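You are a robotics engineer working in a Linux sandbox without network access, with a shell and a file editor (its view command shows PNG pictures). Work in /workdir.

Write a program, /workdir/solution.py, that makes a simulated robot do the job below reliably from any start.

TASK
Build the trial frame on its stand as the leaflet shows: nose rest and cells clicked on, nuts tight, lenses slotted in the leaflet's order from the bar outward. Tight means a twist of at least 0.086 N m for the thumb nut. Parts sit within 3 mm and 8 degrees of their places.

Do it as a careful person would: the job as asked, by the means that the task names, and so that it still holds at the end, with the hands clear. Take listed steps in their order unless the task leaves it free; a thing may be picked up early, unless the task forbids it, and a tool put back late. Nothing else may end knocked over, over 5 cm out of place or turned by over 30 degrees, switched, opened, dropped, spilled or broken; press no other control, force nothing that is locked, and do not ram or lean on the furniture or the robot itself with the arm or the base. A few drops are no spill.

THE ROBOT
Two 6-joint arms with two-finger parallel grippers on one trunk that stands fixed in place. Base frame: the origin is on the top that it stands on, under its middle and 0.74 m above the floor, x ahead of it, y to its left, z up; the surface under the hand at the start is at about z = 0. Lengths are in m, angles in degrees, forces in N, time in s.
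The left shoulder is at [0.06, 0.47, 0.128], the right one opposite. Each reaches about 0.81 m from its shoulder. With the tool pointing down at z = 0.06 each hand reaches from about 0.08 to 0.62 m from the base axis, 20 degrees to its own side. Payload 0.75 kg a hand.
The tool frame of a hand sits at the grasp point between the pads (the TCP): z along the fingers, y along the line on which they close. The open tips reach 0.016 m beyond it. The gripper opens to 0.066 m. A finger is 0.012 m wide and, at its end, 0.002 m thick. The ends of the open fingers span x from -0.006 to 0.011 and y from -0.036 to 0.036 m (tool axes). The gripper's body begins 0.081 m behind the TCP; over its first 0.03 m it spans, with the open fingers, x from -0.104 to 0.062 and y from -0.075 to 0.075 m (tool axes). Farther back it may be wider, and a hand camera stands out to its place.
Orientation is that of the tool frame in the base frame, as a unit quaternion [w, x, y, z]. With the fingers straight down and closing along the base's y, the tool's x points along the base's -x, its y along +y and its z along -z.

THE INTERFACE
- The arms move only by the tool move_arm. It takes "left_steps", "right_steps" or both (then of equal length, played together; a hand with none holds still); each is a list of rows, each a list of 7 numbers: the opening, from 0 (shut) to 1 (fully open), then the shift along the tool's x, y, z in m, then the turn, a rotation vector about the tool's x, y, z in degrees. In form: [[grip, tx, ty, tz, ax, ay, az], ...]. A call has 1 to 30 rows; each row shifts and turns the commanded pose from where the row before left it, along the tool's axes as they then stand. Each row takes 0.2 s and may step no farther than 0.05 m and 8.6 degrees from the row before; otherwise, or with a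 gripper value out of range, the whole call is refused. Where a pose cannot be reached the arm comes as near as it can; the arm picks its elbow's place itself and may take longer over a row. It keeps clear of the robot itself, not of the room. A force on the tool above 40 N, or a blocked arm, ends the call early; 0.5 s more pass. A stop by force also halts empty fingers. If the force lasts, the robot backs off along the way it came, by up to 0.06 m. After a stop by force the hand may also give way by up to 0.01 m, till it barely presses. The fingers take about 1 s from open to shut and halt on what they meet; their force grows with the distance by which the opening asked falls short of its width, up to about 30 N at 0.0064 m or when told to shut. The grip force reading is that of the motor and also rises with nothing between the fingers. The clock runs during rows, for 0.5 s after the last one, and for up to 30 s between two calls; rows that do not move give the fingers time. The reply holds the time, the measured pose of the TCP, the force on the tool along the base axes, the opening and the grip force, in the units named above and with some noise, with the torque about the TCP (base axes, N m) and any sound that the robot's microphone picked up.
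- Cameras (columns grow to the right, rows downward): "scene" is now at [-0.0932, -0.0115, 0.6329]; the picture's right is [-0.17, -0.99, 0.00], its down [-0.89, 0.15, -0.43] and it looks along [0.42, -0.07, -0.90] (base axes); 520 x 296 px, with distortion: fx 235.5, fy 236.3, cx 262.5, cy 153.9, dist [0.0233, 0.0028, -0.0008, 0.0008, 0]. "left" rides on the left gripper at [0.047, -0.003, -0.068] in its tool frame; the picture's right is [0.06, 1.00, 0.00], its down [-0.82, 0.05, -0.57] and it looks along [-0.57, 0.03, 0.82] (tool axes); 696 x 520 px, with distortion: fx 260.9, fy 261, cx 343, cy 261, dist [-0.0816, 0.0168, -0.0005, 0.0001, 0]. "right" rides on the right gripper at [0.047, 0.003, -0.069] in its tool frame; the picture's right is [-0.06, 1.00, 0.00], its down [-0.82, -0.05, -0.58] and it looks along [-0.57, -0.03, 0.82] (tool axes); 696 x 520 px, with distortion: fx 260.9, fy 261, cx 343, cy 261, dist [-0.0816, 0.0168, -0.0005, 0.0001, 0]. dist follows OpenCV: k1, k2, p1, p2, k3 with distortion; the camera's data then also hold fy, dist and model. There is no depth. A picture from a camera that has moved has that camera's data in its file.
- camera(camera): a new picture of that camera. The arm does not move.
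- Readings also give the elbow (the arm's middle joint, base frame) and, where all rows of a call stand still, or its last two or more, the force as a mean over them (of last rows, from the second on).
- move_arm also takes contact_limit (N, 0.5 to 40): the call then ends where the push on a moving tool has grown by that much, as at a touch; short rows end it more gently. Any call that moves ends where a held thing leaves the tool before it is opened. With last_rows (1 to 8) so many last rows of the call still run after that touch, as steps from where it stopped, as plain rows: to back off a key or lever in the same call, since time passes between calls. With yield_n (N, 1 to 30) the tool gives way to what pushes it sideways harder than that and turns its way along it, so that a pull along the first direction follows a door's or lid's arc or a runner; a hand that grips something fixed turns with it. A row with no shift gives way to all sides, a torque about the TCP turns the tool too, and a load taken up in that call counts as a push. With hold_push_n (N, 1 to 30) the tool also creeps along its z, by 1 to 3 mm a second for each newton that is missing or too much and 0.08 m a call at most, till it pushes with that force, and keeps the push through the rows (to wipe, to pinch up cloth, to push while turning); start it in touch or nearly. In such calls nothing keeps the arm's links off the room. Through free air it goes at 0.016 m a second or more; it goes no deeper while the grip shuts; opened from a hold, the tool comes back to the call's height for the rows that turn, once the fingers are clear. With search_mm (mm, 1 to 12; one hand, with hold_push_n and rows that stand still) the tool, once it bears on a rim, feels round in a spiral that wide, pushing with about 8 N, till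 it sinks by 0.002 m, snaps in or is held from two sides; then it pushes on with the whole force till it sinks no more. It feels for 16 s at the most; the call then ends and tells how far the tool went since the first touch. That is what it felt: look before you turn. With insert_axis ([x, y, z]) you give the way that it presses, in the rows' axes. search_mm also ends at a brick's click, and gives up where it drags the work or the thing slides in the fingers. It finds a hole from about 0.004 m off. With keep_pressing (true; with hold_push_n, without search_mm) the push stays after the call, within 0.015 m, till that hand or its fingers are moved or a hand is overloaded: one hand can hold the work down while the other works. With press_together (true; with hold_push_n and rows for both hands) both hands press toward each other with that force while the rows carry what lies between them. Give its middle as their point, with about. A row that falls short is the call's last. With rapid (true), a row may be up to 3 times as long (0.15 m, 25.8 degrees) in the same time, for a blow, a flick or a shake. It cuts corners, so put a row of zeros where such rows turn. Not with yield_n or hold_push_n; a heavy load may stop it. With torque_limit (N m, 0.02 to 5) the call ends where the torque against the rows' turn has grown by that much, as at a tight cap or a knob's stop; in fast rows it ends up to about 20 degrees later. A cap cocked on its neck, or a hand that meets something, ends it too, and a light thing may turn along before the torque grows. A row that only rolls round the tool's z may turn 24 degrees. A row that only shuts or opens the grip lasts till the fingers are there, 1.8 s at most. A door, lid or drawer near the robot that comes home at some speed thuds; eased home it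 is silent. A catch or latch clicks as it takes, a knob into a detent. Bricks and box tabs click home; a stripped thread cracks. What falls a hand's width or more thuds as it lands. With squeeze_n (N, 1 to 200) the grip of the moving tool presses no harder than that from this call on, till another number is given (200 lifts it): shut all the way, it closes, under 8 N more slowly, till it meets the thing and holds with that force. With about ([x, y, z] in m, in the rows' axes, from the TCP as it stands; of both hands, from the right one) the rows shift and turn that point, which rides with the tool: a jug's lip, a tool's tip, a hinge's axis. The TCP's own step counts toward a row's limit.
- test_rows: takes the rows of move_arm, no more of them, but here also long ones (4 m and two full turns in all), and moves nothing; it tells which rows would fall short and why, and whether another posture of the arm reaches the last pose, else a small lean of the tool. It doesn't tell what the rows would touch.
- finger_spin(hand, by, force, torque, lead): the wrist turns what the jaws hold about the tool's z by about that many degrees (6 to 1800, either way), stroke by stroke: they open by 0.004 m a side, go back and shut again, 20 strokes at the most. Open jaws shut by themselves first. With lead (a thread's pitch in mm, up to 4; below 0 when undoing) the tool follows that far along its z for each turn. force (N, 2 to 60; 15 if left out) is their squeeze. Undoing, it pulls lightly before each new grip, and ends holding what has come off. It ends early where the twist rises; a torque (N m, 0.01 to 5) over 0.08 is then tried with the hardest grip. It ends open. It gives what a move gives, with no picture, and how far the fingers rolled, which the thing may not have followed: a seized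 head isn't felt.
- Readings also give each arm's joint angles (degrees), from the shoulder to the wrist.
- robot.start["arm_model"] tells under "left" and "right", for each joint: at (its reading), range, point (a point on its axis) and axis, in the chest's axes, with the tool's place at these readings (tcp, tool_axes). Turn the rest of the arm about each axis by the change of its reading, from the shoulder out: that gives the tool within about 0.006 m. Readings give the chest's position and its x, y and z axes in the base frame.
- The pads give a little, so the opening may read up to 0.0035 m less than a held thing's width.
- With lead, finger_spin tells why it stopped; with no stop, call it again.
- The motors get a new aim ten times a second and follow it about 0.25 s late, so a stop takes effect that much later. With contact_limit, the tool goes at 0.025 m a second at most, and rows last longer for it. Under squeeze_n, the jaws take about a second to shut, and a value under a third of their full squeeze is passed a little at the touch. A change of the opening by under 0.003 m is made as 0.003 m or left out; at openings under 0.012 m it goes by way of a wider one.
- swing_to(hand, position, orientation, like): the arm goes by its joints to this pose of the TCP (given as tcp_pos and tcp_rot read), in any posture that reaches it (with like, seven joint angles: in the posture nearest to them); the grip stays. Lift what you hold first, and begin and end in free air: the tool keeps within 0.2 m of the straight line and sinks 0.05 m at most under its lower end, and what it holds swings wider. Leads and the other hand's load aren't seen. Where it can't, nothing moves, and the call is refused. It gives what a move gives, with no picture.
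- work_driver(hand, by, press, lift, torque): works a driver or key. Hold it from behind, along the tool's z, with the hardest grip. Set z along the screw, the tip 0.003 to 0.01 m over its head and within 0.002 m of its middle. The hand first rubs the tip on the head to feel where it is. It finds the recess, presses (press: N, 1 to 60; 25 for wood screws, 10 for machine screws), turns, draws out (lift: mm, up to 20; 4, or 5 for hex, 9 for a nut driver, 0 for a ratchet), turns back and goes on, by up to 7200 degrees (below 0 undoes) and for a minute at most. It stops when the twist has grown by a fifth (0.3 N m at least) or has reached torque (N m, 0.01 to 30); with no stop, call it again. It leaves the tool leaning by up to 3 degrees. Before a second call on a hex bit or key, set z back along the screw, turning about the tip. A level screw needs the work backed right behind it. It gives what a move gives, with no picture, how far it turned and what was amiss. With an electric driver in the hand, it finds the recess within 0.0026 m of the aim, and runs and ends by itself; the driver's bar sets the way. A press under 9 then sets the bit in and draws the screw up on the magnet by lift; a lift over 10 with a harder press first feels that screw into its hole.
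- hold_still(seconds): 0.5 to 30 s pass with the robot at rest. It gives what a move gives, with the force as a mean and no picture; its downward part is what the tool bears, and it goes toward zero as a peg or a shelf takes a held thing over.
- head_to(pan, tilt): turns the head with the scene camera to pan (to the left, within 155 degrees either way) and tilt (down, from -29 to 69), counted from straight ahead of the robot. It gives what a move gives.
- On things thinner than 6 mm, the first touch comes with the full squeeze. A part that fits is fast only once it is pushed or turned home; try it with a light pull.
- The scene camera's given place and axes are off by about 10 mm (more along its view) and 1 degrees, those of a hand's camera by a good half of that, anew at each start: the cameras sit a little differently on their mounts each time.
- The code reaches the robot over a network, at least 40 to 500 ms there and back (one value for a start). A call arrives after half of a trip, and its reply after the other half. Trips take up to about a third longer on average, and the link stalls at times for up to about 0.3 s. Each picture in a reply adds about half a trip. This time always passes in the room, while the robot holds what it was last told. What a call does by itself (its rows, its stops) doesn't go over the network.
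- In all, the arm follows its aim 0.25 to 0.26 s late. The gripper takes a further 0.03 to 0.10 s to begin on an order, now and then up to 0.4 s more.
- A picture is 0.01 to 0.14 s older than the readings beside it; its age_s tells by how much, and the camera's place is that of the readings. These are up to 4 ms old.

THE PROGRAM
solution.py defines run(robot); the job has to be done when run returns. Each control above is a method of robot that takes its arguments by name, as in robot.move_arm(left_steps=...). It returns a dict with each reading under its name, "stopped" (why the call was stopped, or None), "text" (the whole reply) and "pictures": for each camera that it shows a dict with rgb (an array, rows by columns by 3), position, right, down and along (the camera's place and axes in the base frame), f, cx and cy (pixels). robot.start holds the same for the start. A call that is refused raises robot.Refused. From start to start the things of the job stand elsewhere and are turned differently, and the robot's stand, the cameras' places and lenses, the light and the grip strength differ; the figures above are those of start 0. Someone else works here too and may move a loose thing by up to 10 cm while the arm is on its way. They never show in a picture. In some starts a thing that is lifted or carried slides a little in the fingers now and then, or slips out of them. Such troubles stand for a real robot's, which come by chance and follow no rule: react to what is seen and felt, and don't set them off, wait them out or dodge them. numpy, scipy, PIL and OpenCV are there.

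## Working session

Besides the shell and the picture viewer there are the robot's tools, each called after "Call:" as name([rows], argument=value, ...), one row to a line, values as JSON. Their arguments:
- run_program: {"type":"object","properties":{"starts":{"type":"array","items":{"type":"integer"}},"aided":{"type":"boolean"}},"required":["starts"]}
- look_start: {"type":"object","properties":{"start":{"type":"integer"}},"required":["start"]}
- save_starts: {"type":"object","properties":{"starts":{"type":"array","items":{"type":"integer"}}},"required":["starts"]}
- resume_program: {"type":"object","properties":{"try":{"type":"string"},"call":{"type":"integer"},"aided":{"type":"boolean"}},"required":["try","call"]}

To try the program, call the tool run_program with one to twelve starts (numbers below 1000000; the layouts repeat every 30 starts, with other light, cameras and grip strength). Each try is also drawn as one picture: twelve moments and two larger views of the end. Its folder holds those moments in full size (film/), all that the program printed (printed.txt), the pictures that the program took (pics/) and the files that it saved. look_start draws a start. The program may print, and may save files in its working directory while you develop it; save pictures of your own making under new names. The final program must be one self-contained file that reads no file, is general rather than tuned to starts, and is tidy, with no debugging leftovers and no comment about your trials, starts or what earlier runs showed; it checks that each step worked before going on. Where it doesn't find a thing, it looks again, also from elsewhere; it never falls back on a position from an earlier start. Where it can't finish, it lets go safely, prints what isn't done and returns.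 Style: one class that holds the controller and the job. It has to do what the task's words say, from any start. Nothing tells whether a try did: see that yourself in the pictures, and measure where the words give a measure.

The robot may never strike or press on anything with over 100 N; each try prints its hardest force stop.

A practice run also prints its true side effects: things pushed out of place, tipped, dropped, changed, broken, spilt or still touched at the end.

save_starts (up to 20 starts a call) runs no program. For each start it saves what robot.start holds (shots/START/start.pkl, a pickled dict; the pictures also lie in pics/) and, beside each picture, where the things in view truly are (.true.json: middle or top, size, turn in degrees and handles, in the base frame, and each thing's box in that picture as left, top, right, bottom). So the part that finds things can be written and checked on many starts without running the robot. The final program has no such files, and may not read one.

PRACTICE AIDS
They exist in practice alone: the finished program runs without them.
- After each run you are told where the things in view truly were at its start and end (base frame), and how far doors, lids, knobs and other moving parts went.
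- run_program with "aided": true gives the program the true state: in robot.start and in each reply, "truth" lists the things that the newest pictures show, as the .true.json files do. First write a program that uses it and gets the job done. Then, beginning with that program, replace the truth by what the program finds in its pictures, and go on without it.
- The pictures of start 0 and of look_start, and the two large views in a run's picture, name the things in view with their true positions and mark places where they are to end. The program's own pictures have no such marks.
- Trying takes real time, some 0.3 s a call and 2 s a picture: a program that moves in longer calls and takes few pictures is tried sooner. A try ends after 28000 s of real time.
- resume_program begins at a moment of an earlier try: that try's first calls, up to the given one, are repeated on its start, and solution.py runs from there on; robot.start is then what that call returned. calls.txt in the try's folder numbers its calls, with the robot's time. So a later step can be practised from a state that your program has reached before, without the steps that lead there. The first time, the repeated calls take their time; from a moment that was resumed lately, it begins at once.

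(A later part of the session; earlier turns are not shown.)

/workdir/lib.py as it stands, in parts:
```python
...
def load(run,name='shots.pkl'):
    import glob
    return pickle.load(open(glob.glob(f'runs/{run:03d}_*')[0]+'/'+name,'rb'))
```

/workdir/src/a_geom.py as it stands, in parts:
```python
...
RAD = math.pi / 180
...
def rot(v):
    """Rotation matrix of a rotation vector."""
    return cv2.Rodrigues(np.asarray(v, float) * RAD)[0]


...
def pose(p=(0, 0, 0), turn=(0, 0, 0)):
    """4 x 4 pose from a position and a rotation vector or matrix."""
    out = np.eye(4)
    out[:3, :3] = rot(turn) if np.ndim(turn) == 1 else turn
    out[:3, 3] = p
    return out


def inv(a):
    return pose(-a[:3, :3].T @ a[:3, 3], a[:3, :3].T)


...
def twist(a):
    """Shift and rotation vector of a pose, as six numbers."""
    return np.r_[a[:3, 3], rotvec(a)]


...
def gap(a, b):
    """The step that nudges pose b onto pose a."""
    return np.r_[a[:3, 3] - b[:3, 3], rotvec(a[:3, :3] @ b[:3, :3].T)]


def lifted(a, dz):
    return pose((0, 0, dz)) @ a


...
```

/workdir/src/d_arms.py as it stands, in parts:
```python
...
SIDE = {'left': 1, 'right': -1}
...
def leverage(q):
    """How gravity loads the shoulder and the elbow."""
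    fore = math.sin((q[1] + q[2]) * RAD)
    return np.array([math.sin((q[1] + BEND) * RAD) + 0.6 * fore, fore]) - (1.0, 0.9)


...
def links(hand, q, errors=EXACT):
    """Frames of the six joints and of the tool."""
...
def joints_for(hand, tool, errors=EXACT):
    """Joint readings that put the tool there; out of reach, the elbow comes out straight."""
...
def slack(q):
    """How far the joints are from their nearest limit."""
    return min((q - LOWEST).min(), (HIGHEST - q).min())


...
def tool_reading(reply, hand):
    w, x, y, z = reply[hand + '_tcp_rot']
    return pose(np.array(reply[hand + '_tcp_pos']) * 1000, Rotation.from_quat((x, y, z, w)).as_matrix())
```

Call:
run_program(starts=[16,5])

```text
start 16: the program ran to its end; ended at 209 s after 98 calls; force stops 3, the hardest at 58 N; side effects: none; picture: runs/011_start16/film.png
truly, at the start (base frame, m): trial frame stand middle [0.291, 0.031, 0.041], turned 91.0 degrees; bridge bar middle [0.401, -0.195, 0.032], turned -85.0 degrees; side arm middle [0.338, 0.341, 0.033], turned -92.0 degrees; side arm middle [0.337, 0.303, 0.033], turned -92.0 degrees; minus sphere lens middle [0.331, -0.199, 0.038], turned -85.0 degrees; plus sphere lens middle [0.266, -0.142, 0.038], turned -85.0 degrees; minus cylinder lens middle [0.276, -0.265, 0.038], turned -85.0 degrees; plus cylinder lens middle [0.325, -0.137, 0.038], turned -85.0 degrees; filter lens middle [0.271, -0.204, 0.038], turned -85.0 degrees; prism lens middle [0.336, -0.26, 0.038], turned -85.0 degrees; nose rest middle [0.267, 0.197, 0.04], turned -92.0 degrees; lens cell middle [0.401, 0.203, 0.042], turned -92.0 degrees; thumb nut middle [0.298, 0.27, 0.014], turned -52.0 degrees; lens cell middle [0.335, 0.206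, 0.042], turned -92.0 degrees; thumb nut middle [0.37, 0.27, 0.014], turned 1.0 degrees; frame parts board middle [0.336, 0.261, 0.035], turned -92.0 degrees
truly, at the end (base frame, m): trial frame stand middle [0.291, 0.031, 0.041], turned 91.0 degrees; bridge bar middle [0.401, -0.195, 0.032], turned -85.0 degrees; side arm middle [0.338, 0.341, 0.033], turned -92.0 degrees; side arm middle [0.337, 0.303, 0.033], turned -92.0 degrees; minus sphere lens middle [0.331, -0.199, 0.038], turned -85.0 degrees; plus sphere lens middle [0.266, -0.142, 0.038], turned -85.0 degrees; minus cylinder lens middle [0.276, -0.265, 0.038], turned -85.0 degrees; plus cylinder lens middle [0.325, -0.137, 0.038], turned -85.0 degrees; filter lens middle [0.271, -0.204, 0.038], turned -85.0 degrees; prism lens middle [0.336, -0.26, 0.038], turned -85.0 degrees; nose rest middle [0.267, 0.197, 0.04], turned -92.0 degrees; lens cell middle [0.401, 0.203, 0.042], turned -92.0 degrees; thumb nut middle [0.298, 0.27, 0.014], turned -52.0 degrees; lens cell middle [0.335, 0.206, 0.042], turned -92.0 degrees; thumb nut middle [0.37, 0.27, 0.014], turned 1.0 degrees; trial lens board middle [0.339, -0.2, 0.012], turned -85.0 degrees
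0, 79.9, 0.0, 90.2, 30.4]
right_elbow: [0.165, -0.408, 0.4091]
chest position: [-0.0001, -0.0, 0.128]
chest axes: [[1.0, 0.0, 0.0], [0.0, 1.0, 0.0], [0.0, 0.0, 1.0]]
head pan, tilt: [-4.1, 54.2]
{'right_tcp_pos': [0.4171, -0.261, 0.1978], 'right_tcp_rot': [-0.017, 0.001, 1.0, -0.011], 'right_ft_force': [7.3, 5.0, 1.5], 'right_torque': [-0.07, 0.14, -0.02], 'right_opening': 0.066, 'right_grip_force': 0.0, 'right_joint angles': [30.4, 12.3, 0.0, 79.9, 0.0, 90.2, 30.4], 'right_elbow': [0.165, -0.408, 0.4091]}
time: 202.1
left_tcp_pos: [0.3035, 0.2458, 0.2834]
left_tcp_rot: [0.007, -0.072, 0.988, -0.135]
left_ft_force: [-1.2, -0.2, 0.0]
left_torque: [-0.04, -0.06, 0.03]
left_opening: 0.066
left_grip_force: 0.0
left_joint angles: [35.9, -12.1, 0.0, 94.1, 11.3, 87.4, 44.7]
left_elbow: [0.056, 0.4731, 0.4339]
right_tcp_pos: [0.1098, -0.1923, 0.0167]
right_tcp_rot: [-0.008, 0.631, 0.776, 0.011]
right_ft_force: [1.5, 1.4, 0.0]
right_torque: [0.16, 0.08, -0.04]
right_opening: 0.0658
right_grip_force: 0.0
right_joint angles: [79.7, 0.7, 0.0, 133.9, 0.3, 43.8, 157.6]
right_elbow: [0.0709, -0.4079, 0.4271]
right joints allow a turn about the tool's z of: [10.0, -330.0]
chest position: [-0.0001, -0.0, 0.128]
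chest axes: [[1.0, 0.0, 0.0], [0.0, 1.0, 0.0], [0.0, 0.0, 1.0]]
head pan, tilt: [-4.1, 54.2]
stops so far: 2, the hardest at 56 N
stopped in row 8 (right hand): the force on the tool changed by as much as was asked; the commanded pose now lies on the row's line, as far along as the tool got
time: 207.0
left_tcp_pos: [0.3039, 0.2459, 0.2835]
left_tcp_rot: [0.007, -0.072, 0.988, -0.135]
left_ft_force: [-0.5, 0.3, -1.1]
left_torque: [-0.06, -0.05, 0.01]
left_opening: 0.066
left_grip_force: 0.0
left_joint angles: [35.9, -12.1, 0.0, 94.0, 11.3, 87.4, 44.7]
left_elbow: [0.056, 0.4731, 0.4339]
right_tcp_pos: [0.1101, -0.1927, 0.0169]
right_tcp_rot: [-0.01, 0.624, 0.781, 0.012]
right_ft_force: [1.0, -0.9, 0.8]
right_torque: [0.12, 0.08, -0.03]
right_opening: 0.0658
right_grip_force: 0.0
right_joint angles: [79.5, 0.5, 0.0, 134.2, 0.5, 43.4, 156.4]
right_elbow: [0.0711, -0.4088, 0.4279]
right joints allow a turn about the tool's z of: [20.0, -330.0]
chest position: [-0.0001, -0.0, 0.128]
chest axes: [[1.0, 0.0, 0.0], [0.0, 1.0, 0.0], [0.0, 0.0, 1.0]]
head pan, tilt: [-4.1, 54.2]
stops so far: 3, the hardest at 58 N
stopped in row 12 (right hand): the force on the tool passed its limit at 58 N (the readings are from after the stop); the commanded pose is now the measured one

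start 5: the program ran to its end; ended at 209 s after 98 calls; force stops 3, the hardest at 65 N; side effects: none; picture: runs/011_start5/film.png
truly, at the start (base frame, m): trial frame stand middle [0.257, 0.024, 0.041], turned -172.0 degrees; bridge bar middle [0.381, -0.223, 0.032], turned -99.0 degrees; side arm middle [0.321, 0.333, 0.033], turned -90.0 degrees; side arm middle [0.321, 0.295, 0.033], turned -90.0 degrees; minus sphere lens middle [0.312, -0.21, 0.038], turned -99.0 degrees; plus sphere lens middle [0.263, -0.139, 0.038], turned -99.0 degrees; minus cylinder lens middle [0.243, -0.261, 0.038], turned -99.0 degrees; plus cylinder lens middle [0.322, -0.148, 0.038], turned -99.0 degrees; filter lens middle [0.253, -0.2, 0.038], turned -99.0 degrees; prism lens middle [0.302, -0.271, 0.038], turned -99.0 degrees; nose rest middle [0.215, 0.214, 0.012], turned -163.0 degrees; lens cell middle [0.389, 0.198, 0.042], turned -90.0 degrees; thumb nut middle [0.276, 0.142, 0.007], turned 0.0 degrees; lens cell middle [0.323, 0.198, 0.042], turned -90.0 degrees; thumb nut middle [0.254, 0.243, 0.014], turned -76.0 degrees; trial lens board middle [0.32, -0.213, 0.012], turned -99.0 degrees
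truly, at the end (base frame, m): trial frame stand middle [0.257, 0.024, 0.041], turned -172.0 degrees; bridge bar middle [0.381, -0.223, 0.032], turned -99.0 degrees; side arm middle [0.321, 0.333, 0.033], turned -90.0 degrees; side arm middle [0.321, 0.295, 0.033], turned -90.0 degrees; minus sphere lens middle [0.312, -0.21, 0.038], turned -99.0 degrees; plus sphere lens middle [0.263, -0.139, 0.038], turned -99.0 degrees; minus cylinder lens middle [0.243, -0.261, 0.038], turned -99.0 degrees; plus cylinder lens middle [0.322, -0.148, 0.038], turned -99.0 degrees; filter lens middle [0.253, -0.2, 0.038], turned -99.0 degrees; prism lens middle [0.302, -0.271, 0.038], turned -99.0 degrees; nose rest middle [0.215, 0.214, 0.012], turned -163.0 degrees; lens cell middle [0.389, 0.198, 0.042], turned -90.0 degrees; thumb nut middle [0.276, 0.142, 0.007], turned 0.0 degrees; lens cell middle [0.323, 0.198, 0.042], turned -90.0 degrees; thumb nut middle [0.254, 0.243, 0.014], turned -76.0 degrees; trial lens board middle [0.32, -0.213, 0.012], turned -99.0 degrees
.8, 0.2, 90.2, 30.4]
right_elbow: [0.1652, -0.409, 0.409]
chest position: [0.0001, -0.0001, 0.1279]
chest axes: [[1.0, 0.0, 0.0], [0.0, 1.0, 0.0], [0.0, 0.0, 1.0]]
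head pan, tilt: [-1.6, 55.1]
{'right_tcp_pos': [0.4173, -0.2616, 0.1982], 'right_tcp_rot': [-0.017, 0.002, 1.0, -0.009], 'right_ft_force': [7.0, 4.2, 2.4], 'right_torque': [-0.02, 0.15, -0.01], 'right_opening': 0.066, 'right_grip_force': 0.1, 'right_joint angles': [30.2, 12.2, 0.0, 79.8, 0.2, 90.2, 30.4], 'right_elbow': [0.1652, -0.409, 0.409]}
time: 202.2
left_tcp_pos: [0.3049, 0.2446, 0.2829]
left_tcp_rot: [0.006, -0.072, 0.989, -0.132]
left_ft_force: [-0.4, 0.8, -2.1]
left_torque: [-0.06, -0.03, -0.01]
left_opening: 0.066
left_grip_force: 0.2
left_joint angles: [36.0, -11.6, 0.0, 93.6, 11.1, 87.6, 44.9]
left_elbow: [0.058, 0.4711, 0.4339]
right_tcp_pos: [0.1118, -0.1945, 0.017]
right_tcp_rot: [-0.006, 0.66, 0.751, 0.008]
right_ft_force: [0.4, -1.8, -0.9]
right_torque: [0.18, -0.07, 0.03]
right_opening: 0.066
right_grip_force: 0.1
right_joint angles: [79.3, 0.6, 0.0, 134.0, 0.2, 44.1, 161.7]
right_elbow: [0.072, -0.408, 0.4271]
right joints allow a turn about the tool's z of: [10.0, -330.0]
chest position: [0.0001, -0.0001, 0.1279]
chest axes: [[1.0, 0.0, 0.0], [0.0, 1.0, 0.0], [0.0, 0.0, 1.0]]
head pan, tilt: [-1.6, 55.1]
stops so far: 2, the hardest at 54 N
stopped in row 8 (right hand): the force on the tool changed by as much as was asked; the commanded pose now lies on the row's line, as far along as the tool got
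time: 207.1
left_tcp_pos: [0.3049, 0.2446, 0.283]
left_tcp_rot: [0.006, -0.072, 0.989, -0.132]
left_ft_force: [-1.8, 0.7, 0.4]
left_torque: [0.03, -0.04, 0.01]
left_opening: 0.066
left_grip_force: 0.0
left_joint angles: [36.0, -11.6, 0.0, 93.6, 11.1, 87.6, 44.9]
left_elbow: [0.058, 0.4711, 0.4339]
right_tcp_pos: [0.1125, -0.1908, 0.0164]
right_tcp_rot: [-0.009, 0.667, 0.745, 0.016]
right_ft_force: [-1.1, -1.8, -1.6]
right_torque: [0.13, -0.02, 0.0]
right_opening: 0.066
right_grip_force: 0.1
right_joint angles: [79.3, 0.8, 0.0, 133.9, 0.1, 43.2, 162.9]
right_elbow: [0.072, -0.4081, 0.4271]
right joints allow a turn about the tool's z of: [10.0, -330.0]
chest position: [0.0001, -0.0001, 0.1279]
chest axes: [[1.0, 0.0, 0.0], [0.0, 1.0, 0.0], [0.0, 0.0, 1.0]]
head pan, tilt: [-1.6, 55.1]
stops so far: 3, the hardest at 65 N
stopped in row 12 (right hand): the force on the tool passed its limit at 65 N (the readings are from after the stop); the commanded pose is now the measured one
```

```bash
cd /workdir && cat > t9.py <<'E'
from dev import *
L=pickle.load(open('runs/011_start16/log.pkl','rb')); h='right'
prev=None
for i,(tag,cmd,r) in enumerate(L):
    if h not in cmd: continue
    T=tool_reading(r,h); q=joints_for(h,T); 
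    if prev is not None and (i<18 or i>=len(L)-19): print(i,tag,'dc',(cmd[h]-prev[0]).round(1),'dq',(q-prev[1]).round(2),'e',(cmd[h]-q).round(2),*((T[:3,3].round(1),r[h+'_ft_force'],(r['stopped'] or '')[:40]) if i>60 else ()))
    prev=cmd[h],q
E
python t9.py
```

```text
2 big dc [-13.3 -20.1  29.1  28.9  11.4  -7. ] dq [-13.07 -20.64  29.06  28.55  10.88  -7.02] e [-0.62 -1.75  0.27  0.46  0.27 -0.45]
3 hold dc [0. 0. 0. 0. 0. 0.] dq [ 0.   -0.14  0.13  0.    0.01  0.01] e [-0.62 -1.61  0.14  0.45  0.26 -0.45]
4 hold dc [0. 0. 0. 0. 0. 0.] dq [-0.03 -0.06  0.11  0.05  0.09 -0.01] e [-0.59 -1.56  0.03  0.4   0.17 -0.44]
5 small dc [-0.9  0.5  1.5 -3.3  0.5  2.4] dq [-1.2  -0.01  1.56 -2.84  0.28  1.96] e [-0.33 -1.08 -0.01 -0.06  0.4   0.05]
6 small dc [-1.  -0.1 -0.3  0.5  0.1 -1.1] dq [-0.97 -0.08  0.08  0.11  0.38 -0.87] e [-0.4  -1.08 -0.41  0.38  0.15 -0.23]
7 big dc [ 21.4   2.3  -4.9   0.4 -49.6   9.5] dq [ 20.75   1.52  -4.72   0.74 -48.85   8.95] e [ 0.23 -0.28 -0.56 -0.01 -0.55  0.37]
8 small dc [-2.6 -1.   0.4  1.2  0.1 -1.6] dq [-2.1  -0.01 -0.07  0.58 -0.25 -0.68] e [-0.29 -1.26 -0.08  0.64 -0.15 -0.54]
9 small dc [ 0.6 -0.2  0.6 -0.7  0.4 -0.3] dq [-0.13  0.05  0.43  0.26  0.37 -0.99] e [ 0.45 -1.55  0.06 -0.36 -0.13  0.11]
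10 big dc [ -9.   10.3 -12.6   8.7  43.3 -22. ] dq [ -8.42   8.69 -11.44   7.93  42.67 -22.04] e [-0.15  0.11 -1.06  0.41  0.51  0.16]
11 small dc [-1.6 -1.   1.7 -5.5 -2.1  2.1] dq [-1.4   0.12  0.69 -5.28 -1.86  2.1 ] e [-0.39 -0.97 -0.07  0.2   0.24  0.12]
12 small dc [-1.2 -0.4 -0.4 -0.4 -2.5 -1.4] dq [-1.38 -0.03  0.08 -0.38 -1.94 -1.15] e [-0.2  -1.32 -0.53  0.14 -0.3  -0.13]
13 big dc [ 14.7  -8.8  20.8 -15.8 -47.3  38. ] dq [ 14.1   -8.15  20.05 -15.37 -47.37  37.3 ] e [ 0.44 -2.02  0.18 -0.28 -0.24  0.56]
14 small dc [ 0.1  2.7  3.6 -1.4 -2.4 -3.6] dq [ 0.13  0.89  3.22 -1.56 -1.99 -2.99] e [ 0.38 -0.17  0.51 -0.11 -0.61 -0.01]
15 small dc [ 0.6  0.2  0.1 -0.7  0.4  1.2] dq [ 0.72  0.19  0.23 -0.65 -0.14  0.7 ] e [ 0.27 -0.11  0.35 -0.2  -0.1   0.5 ]
16 big dc [ -1.2  -6.7  -3.3 -35.2  31.1   8.2] dq [ -0.52  -5.54  -1.68 -35.05  30.54   8.96] e [-0.37 -1.29 -1.22 -0.34  0.45 -0.26]
17 hold dc [0. 0. 0. 0. 0. 0.] dq [-0.13 -0.02 -0.08  0.01  0.04 -0.16] e [-0.24 -1.27 -1.14 -0.35  0.41 -0.1 ]
79 small dc [-0.2 -0.6 -0.2 -0.2 -1.2 -0.3] dq [-0.58 -0.62  0.1   0.04 -1.14 -0.5 ] e [-0.21 -1.7  -0.03 -0.14 -0.27 -0.11] [ 337.9 -269.8  174.1] [4.6, 3.7, 0.7] 
80 over dc [ 46.3  -5.7   1.8  -4.2  15.4 133.4] dq [ 45.88  -5.89   1.7   -4.36  14.91 133.21] e [ 0.21 -1.56  0.02  0.04  0.2   0.11] [ 111.6 -197.6  192.6] [1.4, 4.1, -0.7] 
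81 over dc [  0.    3.9  12.1   0.  -16.    0. ] dq [  0.38   2.2   11.97  -0.08 -15.71   0.42] e [-0.17  0.12  0.17  0.12 -0.09 -0.31] [ 109.7 -199.3  121.4] [0.0, 0.0, 3.1] 
82 over dc [  0.    8.    8.1   0.  -16.1   0. ] dq [  0.07   7.77   8.18  -0.02 -15.95   0.04] e [-0.25  0.33  0.11  0.14 -0.23 -0.36] [ 109.3 -199.5   47. ] [0.7, 1.6, 3.6] 
83 press 35 dc [ 0.   1.4  0.8  0.  -2.2  0. ] dq [-0.01  1.49  0.65 -0.   -2.14  0.07] e [-0.23  0.23  0.27  0.15 -0.31 -0.43] [ 109.5 -198.7   37.2] [0.9, 1.1, 3.0] 
84 press 28 dc [ 0.   1.   0.5  0.  -1.6  0. ] dq [-0.    1.01  0.57 -0.   -1.58  0.  ] e [-0.23  0.25  0.24  0.15 -0.28 -0.43] [ 109.5 -198.8   30.1] [0.5, 1.5, 3.0] 
85 press 22 dc [ 0.   0.9  0.4  0.  -1.3  0. ] dq [ 0.03  1.01  0.3  -0.   -1.31  0.03] e [-0.26  0.14  0.37  0.16 -0.31 -0.46] [ 109.5 -198.1   24.1] [0.4, 1.0, 3.9] 
86 press 16 dc [ 0.   0.9  0.4  0.  -1.3 -0. ] dq [ 0.04  1.12  0.4  -0.   -1.52  0.04] e [-0.29 -0.04  0.38  0.16 -0.14 -0.5 ] [ 109.4 -197.7   17.2] [0.6, 1.8, 4.0] 
87 press 10 dc [ 0.   1.   0.4  0.  -1.3  0. ] dq [ 0.05  0.09 -0.01  0.   -0.08 -0.6 ] e [-0.34  0.83  0.77  0.16 -1.4   0.1 ] [ 109.2 -197.5   16.8] [0.4, -9.1, 33.8] 
88 press 4 dc [ 0.   1.   0.4  0.  -1.3  0. ] dq [-0.04  0.01  0.01  0.14 -0.08 -0.47] e [-0.29  1.8   1.11  0.02 -2.66  0.57] [ 109.1 -197.3   16.7] [1.0, 0.2, 10.5] stopped in row 2 (right hand): the force
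89 press -2 dc [ 0.   1.   0.3  0.  -1.3  0. ] dq [ 0.03 -0.09  0.07 -0.01 -0.23 -0.54] e [-0.32  2.91  1.37  0.03 -3.77  1.1 ] [ 109.1 -196.8   16.9] [0.4, -9.5, 26.2] 
90 press -10 dc [ 0.   1.4  0.4  0.  -1.8  0. ] dq [-0.04 -0.14  0.21  0.13 -0.38 -0.78] e [-0.28  4.44  1.56 -0.1  -5.17  1.89] [ 109.  -196.7   16.8] [1.4, -1.7, 7.0] stopped in row 2 (right hand): the force
91 up dc [ 0.  -8.6 -3.7  0.  12.3 -0. ] dq [-0.07 -6.68 -3.61  0.04 11.57  0.24] e [-0.2   2.51  1.52 -0.15 -4.48  1.65] [ 108.2 -202.1   63.4] [0.0, -0.1, -4.8] 
92 limit dc [  0.   10.4   4.1   0.  -14.5   0. ] dq [ -0.02   7.01   3.22   0.14 -12.24  -0.14] e [-0.19  5.9   2.38 -0.28 -6.73  1.78] [ 109.8 -192.3   16.7] [1.5, 1.4, 0.0] stopped in row 8 (right hand): the force
93 zero dc [0. 0. 0. 0. 0. 0.] dq [-0.01  0.06 -0.06  0.04  0.77 -0.03] e [-0.18  5.84  2.44 -0.32 -7.51  1.81] [ 109.3 -194.6   16.6] [0.1, -0.5, -1.5] 
94 lift40 dc [0. 0. 0. 0. 0. 0.] dq [-0.04 -4.77 -2.58 -0.16  8.84 -0.07] e [ -0.14  10.62   5.02  -0.16 -16.35   1.88] [ 108.9 -199.7   49.9] [-1.3, 0.5, -4.1] 
95 overload dc [0. 0. 0. 0. 0. 0.] dq [-0.15  4.52  2.85  0.37 -9.84 -1.25] e [ 0.01  6.1   2.17 -0.53 -6.52  3.13] [ 110.1 -192.7   16.9] [1.0, -0.9, 0.8] stopped in row 12 (right hand): the forc
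96 zero dc [0. 0. 0. 0. 0. 0.] dq [ 0.08 -0.04  0.02 -0.15  0.07  0.19] e [-0.08  6.13  2.15 -0.38 -6.59  2.94] [ 110. -193.   17.] [-0.4, -2.2, -0.2] 
97 lift60 dc [0. 0. 0. 0. 0. 0.] dq [-0.12 -7.6  -4.02  0.04 13.   -0.08] e [  0.04  13.73   6.18  -0.42 -19.59   3.02] [ 109.  -199.8   69.8] [-1.3, 0.1, -4.1] 
```

```bash
cd /workdir && cat > t9.py <<'E'
from dev import *
for s in(16,5):
  L=pickle.load(open(f'runs/011_start{s}/log.pkl','rb'))[1:80]
  for h in SIDE:
    C=np.array([c[h] for _,c,_ in L]); Q=np.array([(joints_for(h,tool_reading(r,h))+np.delete(r[h+'_joint angles'],2))/2 for _,_,r in L]); tag=np.array([t for t,_,_ in L])[1:]
    dc,dq,e,q=np.diff(C,axis=0),np.diff(Q,axis=0),(C-Q)[1:],Q[1:]; lev=np.array([leverage(x) for x in q])
    print(s,h)
    for j in range(6):
        o=[]
        for t in('big','small'):
            m=(tag==t)&(np.abs(dq[:,j])>(0.35 if t=='small' else 2))&(dq[:,j]*dc[:,j]>0); d=np.sign(dq[m,j])
            l=lev[m,j-1] if j in(1,2) else np.sin((q[m,1]+q[m,2]+q[m,4])*RAD)*np.cos(q[m,3]*RAD) if j==4 else np.sin(q[m,3]*RAD)*np.sin(q[m,4]*RAD)
            A=np.c_[d*0+1,d,l,d*l]; x=np.linalg.solve(A.T@A+np.diag([0,0,.05,.05]),A.T@e[m,j]); o.append(f'{t} n={m.sum()} {x} sd {np.std(e[m,j]-A@x):.2f}')
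        print('  ',j,*o)
E
python t9.py
```

```text
16 left
   0 big n=20 [-0.04  0.19  0.07 -0.09] sd 0.12 small n=28 [-0.05  0.26  0.03 -0.16] sd 0.14
   1 big n=18 [-1.03  0.89 -0.66  0.27] sd 0.18 small n=22 [-1.18  0.91 -1.24  0.33] sd 0.16
   2 big n=22 [-0.34  0.54 -0.13 -0.12] sd 0.23 small n=21 [-0.42  0.4   0.77  0.35] sd 0.21
   3 big n=21 [-0.02  0.19  0.59  0.1 ] sd 0.13 small n=29 [ 0.03  0.17  0.49 -0.07] sd 0.09
   4 big n=19 [-0.03  0.29 -0.45  0.31] sd 0.17 small n=26 [ 0.01  0.28 -0.2   0.18] sd 0.24
   5 big n=21 [ 0.08  0.23  0.11 -0.17] sd 0.17 small n=28 [ 0.08  0.12 -0.03  0.23] sd 0.14
16 right
   0 big n=19 [-0.11  0.38  0.2  -0.17] sd 0.14 small n=27 [-0.07  0.24  0.04  0.09] sd 0.12
   1 big n=18 [-1.12  0.96 -0.99  0.06] sd 0.17 small n=18 [-0.93  1.18 -0.11  0.95] sd 0.10
   2 big n=20 [-0.33  0.6  -0.39 -0.11] sd 0.22 small n=28 [-0.36  0.44 -0.34 -0.03] sd 0.23
   3 big n=20 [-0.    0.39  0.31 -0.22] sd 0.14 small n=30 [ 0.02  0.16  0.34 -0.01] sd 0.13
   4 big n=22 [0.06 0.28 0.01 0.42] sd 0.17 small n=26 [-0.    0.18 -0.39  0.04] sd 0.18
   5 big n=21 [ 0.02  0.21  0.13 -0.02] sd 0.27 small n=33 [ 0.12  0.3  -0.32 -0.26] sd 0.20
5 left
   0 big n=19 [-0.06  0.22 -0.06  0.05] sd 0.10 small n=29 [0.03 0.19 0.   0.05] sd 0.16
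   1 big n=18 [-1.23  1.08 -1.1   0.77] sd 0.14 small n=22 [-1.14  0.91 -1.1  -0.1 ] sd 0.21
   2 big n=22 [-0.32  0.5  -0.31  0.05] sd 0.19 small n=19 [-0.39  0.48  0.15 -0.12] sd 0.19
   3 big n=21 [0.06 0.23 0.54 0.01] sd 0.08 small n=31 [0.   0.15 0.48 0.15] sd 0.10
   4 big n=19 [-0.07  0.21 -0.55  0.1 ] sd 0.17 small n=27 [ 0.01  0.25 -0.1  -0.16] sd 0.18
   5 big n=21 [ 0.06  0.16 -0.32  0.24] sd 0.12 small n=28 [ 0.13  0.21 -0.12 -0.01] sd 0.19
5 right
   0 big n=19 [-0.08  0.24  0.22 -0.19] sd 0.17 small n=30 [-0.01  0.17  0.02 -0.04] sd 0.15
   1 big n=18 [-1.02  0.83 -0.43 -0.14] sd 0.09 small n=19 [-1.06  0.92 -0.76  0.39] sd 0.19
   2 big n=20 [-0.19  0.55  0.06 -0.18] sd 0.19 small n=25 [-0.33  0.49  0.25  0.05] sd 0.21
   3 big n=20 [-0.09  0.14  0.61  0.08] sd 0.15 small n=31 [-0.05  0.17  0.44  0.12] sd 0.11
   4 big n=22 [-0.1   0.33 -0.08  0.49] sd 0.16 small n=28 [-0.05  0.27 -0.3  -0.4 ] sd 0.19
   5 big n=21 [-0.04  0.28  0.18  0.11] sd 0.28 small n=32 [ 0.04  0.25 -0.15 -0.1 ] sd 0.16
```

```bash
cd /workdir
cat > exp2.py <<'E'
import pickle
from types import SimpleNamespace
def drag(q, way):
    load = leverage(q)[0]
    sag = np.array([0, -1.1 - 0.8 * load, -0.33, 0.5 * math.sin(q[3] * RAD) * math.sin(q[4] * RAD),
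                    -0.3 * math.sin((q[1] + q[2] + q[4]) * RAD), 0])
    return sag + way * np.array([0.22, 0.92 + 0.3 * load, 0.48, 0.18, 0.25, 0.22])
def run(robot):
    rng=np.random.default_rng(1); log=[]; H=('left','right')
    def quat(T): x,y,z,w=Rotation.from_matrix(T[:3,:3]).as_quat(); return [w,x,y,z]
    A={h:SimpleNamespace(way=np.zeros(6),bias=np.zeros((2,6))) for h in H}
    def read(r):
        for h in H:
            A[h].q=joints_for(h,tool_reading(r,h)); A[h].T=tool_reading(r,h)
    for h in H:
        A[h].aim=np.array([30.,10,80,0,90,30]); T=links(h,A[h].aim)[-1]
        r=robot.swing_to(hand=h,position=(T[:3,3]/1000).tolist(),orientation=quat(T))
    read(r)
    def send(P,tag):
        kw={}; old={h:(A[h].q,A[h].aim) for h in H}
        for h in P:
            F=[links(h,q)[-1] for q in [A[h].aim]+list(P[h])]; A[h].aim=P[h][-1]
            kw[h+'_steps']=[[1,*(twist(inv(a)@b)*(.001,.001,.001,1,1,1)).tolist()] for a,b in zip(F,F[1:])]
        r=robot.move_arm(**kw); read(r)
        log.append((tag,{h:dict(aim=A[h].aim,q=A[h].q,jq=np.delete(r[h+'_joint angles'],2),T=A[h].T,goal=getattr(A[h],'goal',None),F=r[h+'_ft_force']) for h in H},r['time']))
    def go(G,n,tag):
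        P={}
        for h in H:
            a=A[h]; a.goal=G[h]; q=joints_for(h,G[h]); d=q-a.q; a.way=np.where(np.abs(d)>0.08,np.sign(d),a.way); a.d=d
            s=np.arange(1,n+1)/n; s=1-(1-s)**2 if n>2 else s
            P[h]=[a.q+d*t+drag(a.q+d*t,a.way)+a.bias[(a.way>0)*1,range(6)] for t in s]
        send(P,tag)
        for h in H:
            a=A[h]; k=(a.way>0)*1; miss=(a.aim-a.q-drag(a.q,a.way)-a.bias[k,range(6)])*(np.abs(a.d)>0.5)
            a.bias[k,range(6)]+=0.3*miss; a.bias[1-k,range(6)]+=0.15*miss
    def fix(gain):
        P={}
        for h in H:
            a=A[h]; e=joints_for(h,a.goal)-a.q; act=np.abs(e)>(0.04,0.08,0.06,0.1,0.08,0.25); way=np.where(act,np.sign(e),a.way)
            P[h]=[a.aim+e*act+gain*(drag(a.q,way)-drag(a.q,a.way))]; a.way=way
        send(P,'fix')
    for i in range(12):
        G={}
        for h in H:
            while True:
                T=pose((rng.uniform(200,380),SIDE[h]*rng.uniform(110,200),150),rot((0,0,rng.uniform(-40,40)))@rot(np.r_[rng.normal(size=2)*10,0])@np.diag([-1.,1,-1]))
                if slack(joints_for(h,T))>5: break
            G[h]=T
        go({h:lifted(G[h],25) for h in H},18,'over'); go(G,4,'down')
        for k in range(6): fix((0.5,0.75)[i%2])
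        go({h:lifted(G[h],-4) for h in H},2,'in')
    for j in(0,2,4):
        for d in(1,-1):
            for k in range(12): send({h:[A[h].aim+np.eye(6)[j]*d*(0.1,0,0.15,0,0.12)[j]] for h in H},f'step {j}')
    pickle.dump(log,open('log.pkl','wb'))
E
cat src/a_geom.py src/d_arms.py exp2.py > solution.py
```

```text
(no output)
```

Call:
run_program(starts=[2])

```text
start 2: the program ran to its end; ended at 244 s after 182 calls; force stops 0; side effects: none; picture: runs/012_start2/film.png
truly, at the start (base frame, m): trial frame stand middle [0.344, 0.017, 0.041], turned 77.0 degrees; bridge bar middle [0.379, -0.24, 0.032], turned -96.0 degrees; side arm middle [0.3, 0.327, 0.033], turned -86.0 degrees; side arm middle [0.303, 0.289, 0.033], turned -86.0 degrees; minus sphere lens middle [0.31, -0.231, 0.038], turned -96.0 degrees; plus sphere lens middle [0.256, -0.163, 0.038], turned -96.0 degrees; minus cylinder lens middle [0.244, -0.287, 0.038], turned -96.0 degrees; plus cylinder lens middle [0.316, -0.169, 0.038], turned -96.0 degrees; filter lens middle [0.25, -0.225, 0.038], turned -96.0 degrees; prism lens middle [0.303, -0.293, 0.038], turned -96.0 degrees; nose rest middle [0.225, 0.214, 0.016], turned -176.0 degrees; lens cell middle [0.379, 0.198, 0.042], turned -86.0 degrees; thumb nut middle [0.374, 0.248, 0.014], turned 131.0 degrees; lens cell middle [0.313, 0.193, 0.042], turned -86.0 degrees; thumb nut middle [0.317, 0.254, 0.014], turned 43.0 degrees; trial lens board middle [0.317, -0.234, 0.012], turned -96.0 degrees
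truly, at the end (base frame, m): trial frame stand middle [0.344, 0.017, 0.041], turned 77.0 degrees; bridge bar middle [0.379, -0.24, 0.032], turned -96.0 degrees; side arm middle [0.3, 0.327, 0.033], turned -86.0 degrees; side arm middle [0.303, 0.289, 0.033], turned -86.0 degrees; minus sphere lens middle [0.31, -0.231, 0.038], turned -96.0 degrees; plus sphere lens middle [0.256, -0.163, 0.038], turned -96.0 degrees; minus cylinder lens middle [0.244, -0.287, 0.038], turned -96.0 degrees; plus cylinder lens middle [0.316, -0.169, 0.038], turned -96.0 degrees; filter lens middle [0.25, -0.225, 0.038], turned -96.0 degrees; prism lens middle [0.303, -0.293, 0.038], turned -96.0 degrees; nose rest middle [0.225, 0.214, 0.016], turned -176.0 degrees; lens cell middle [0.379, 0.198, 0.042], turned -86.0 degrees; thumb nut middle [0.374, 0.248, 0.014], turned 131.0 degrees; lens cell middle [0.313, 0.193, 0.042], turned -86.0 degrees; thumb nut middle [0.317, 0.254, 0.014], turned 43.0 degrees; trial lens board middle [0.317, -0.234, 0.012], turned -96.0 degrees
```

```bash
cd /workdir && cat > t9.py <<'E'
from dev import *
L=pickle.load(open('runs/012_start2/log.pkl','rb'))
for h in SIDE:
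    E=np.array([gap(d[h]['T'],d[h]['goal'])[:3] for t,d,_ in L[:108]]).reshape(12,9,3)
    print(h,'lateral / z per stage'); 
    for e in E: print('  ',np.hypot(e[:,0],e[:,1]).round(1),e[:,2].round(1))
    for n,j in enumerate((0,2,4)):
        D=[d[h] for t,d,_ in L[107+24*n:108+24*n+24]]; print(j,(np.diff([d['q'][j] for d in D])*100).round().astype(int))
E
python t9.py
```

```text
left lateral / z per stage
   [0.6 0.5 0.5 0.4 0.4 0.7 0.6 0.8 0.1] [-0.6  0.9 -0.6 -0.8 -0.7 -0.7 -0.4 -0.1 -0.3]
   [0.5 0.3 1.1 0.9 0.1 0.5 1.  1.7 1.6] [ 0.3  0.7 -3.  -2.6 -0.6  0.6  0.9 -1.2 -2. ]
   [1.5 0.5 0.3 0.5 0.6 0.1 0.9 1.5 1.1] [-0.4  0.3 -0.9 -1.3 -1.3 -0.8 -0.8 -0.5  0.6]
   [0.7 1.  0.6 0.8 0.7 0.5 0.6 0.7 0.7] [-0.5  0.1 -0.3 -0.5 -1.  -0.2  0.2  0.5  0. ]
   [0.6 1.6 0.6 0.9 0.4 0.8 0.8 0.8 0.8] [ 0.3  0.3 -0.9 -1.8 -1.5 -1.3 -0.9 -0.7  0.8]
   [0.3 1.4 1.1 1.  0.8 0.7 0.5 1.4 1.9] [ 0.3  0.6 -2.2 -1.6 -0.8 -1.6 -1.5  0.9  0.1]
   [1.  0.1 0.7 0.5 0.4 0.8 1.8 0.7 0.7] [ 0.  -0.2 -0.6 -1.5 -1.9 -2.  -1.6 -0.9 -0.7]
   [0.7 1.1 1.4 1.  0.3 1.2 0.7 0.9 1.2] [-0.2 -0.4 -3.4 -2.   0.   1.5  2.2  1.9 -0.2]
   [0.3 0.4 1.2 0.9 0.1 0.3 0.2 0.2 1.5] [-1.3 -1.2 -1.7 -0.7 -0.6 -0.7 -0.3 -0.1  0.4]
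   [0.3 1.1 0.7 0.3 1.4 1.5 2.2 0.9 1.8] [-1.1 -0.4 -1.2 -1.1 -0.2 -0.2  0.3  0.3  0. ]
   [0.6 1.3 0.4 1.3 0.1 0.4 0.7 1.1 0.6] [ 0.1  0.3 -1.1 -1.5 -1.1 -0.8 -0.6 -0.3  1.4]
   [0.8 1.  1.3 1.3 1.2 1.4 0.4 0.9 1. ] [ 0.3  0.8 -1.5 -1.5 -1.3 -0.9  1.4 -0.6 -0.1]
0 [ -1  16   1   1  11   7   8   3  12  13  -3  20   4  -4   0  -1 -10  -7 -15  -8  -6  -8   1  -2]
2 [ -1   5  13  12  30   6   1   3  24  35   7  26   3   1  -7 -10 -17 -17   2 -13 -32 -38 -23 -13]
4 [  2   2   5  -2  23   1   0   0  17  14  -1  -2  -1  16  14   5  -4  -5 -45  -2  -1  -5  -2 -33]
right lateral / z per stage
   [0.2 1.  0.9 0.5 0.8 1.3 1.  0.5 0.4] [-0.6  0.2 -1.5 -1.7 -1.6 -1.3 -0.9 -0.4  1. ]
   [1.  0.9 1.2 1.  0.6 0.5 0.3 0.3 1.4] [-0.8  0.3 -1.2 -0.9 -0.4  0.   0.3  0.3  0.9]
   [0.3 1.  1.1 0.6 0.4 1.  1.8 0.3 0.8] [-0.8  0.7 -2.9 -3.3 -2.8 -1.2  1.8  1.6 -0.4]
   [1.3 0.4 0.4 1.5 0.3 1.3 0.6 1.  0.8] [ 0.   0.3 -2.5 -1.   0.3 -0.1 -0.3  0.9 -0.9]
   [0.5 0.4 2.6 0.5 1.3 1.3 1.1 0.3 0.8] [-0.2 -1.4 -1.8 -1.5 -0.4  0.  -0.6 -0.3 -0.1]
   [0.9 0.3 0.3 1.  0.8 0.6 0.7 0.7 1.9] [ 0.2  1.3 -0.5 -0.9 -0.4  0.3 -1.1  0.2 -0.3]
   [0.3 0.4 0.2 0.5 0.6 1.3 0.9 0.4 1.1] [-1.1  0.4  0.   0.  -1.7 -1.5 -1.   0.1  1.1]
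   [0.9 1.1 0.7 0.4 0.3 0.7 0.4 1.3 1.2] [ 0.1  0.5 -0.4 -0.8 -1.7 -0.2  0.3  0.5 -0.1]
   [1.9 0.2 0.4 0.5 1.  0.9 1.4 1.4 0.5] [ 0.   0.4 -0.7 -1.1 -1.7 -1.5 -0.2 -0.2  2.2]
   [0.6 0.2 0.7 1.  0.9 0.2 0.2 0.4 0.8] [-0.7 -1.7 -0.5 -0.5 -0.4  0.2  0.1 -0.9 -0.1]
   [1.3 1.2 0.4 1.  1.1 1.4 1.  0.1 0.3] [ 0.3  0.1 -1.6 -1.7 -0.9 -0.7 -0.7 -0.3  0.5]
   [0.5 0.7 0.9 0.8 1.  1.6 0.9 1.1 1. ] [-0.3 -0.2 -0.9 -0.8 -0.8 -0.6 -0.3  0.   0.8]
0 [ -1  -1  28   5  11  15   0  17  14  14   8  12  -1   1  -3  -2 -11 -15 -11  -7 -13  -6 -14 -18]
2 [  0   8   0  31  12  12   7  21  12  34   9  22 -11   2   0   1  -6 -30  -9 -30  -8 -18 -23 -36]
4 [  4  -6   0   9   0  -3  -5  11  18  64   2   2   3   0   1   1 -13 -12   0 -17   1 -39  -1 -16]
```

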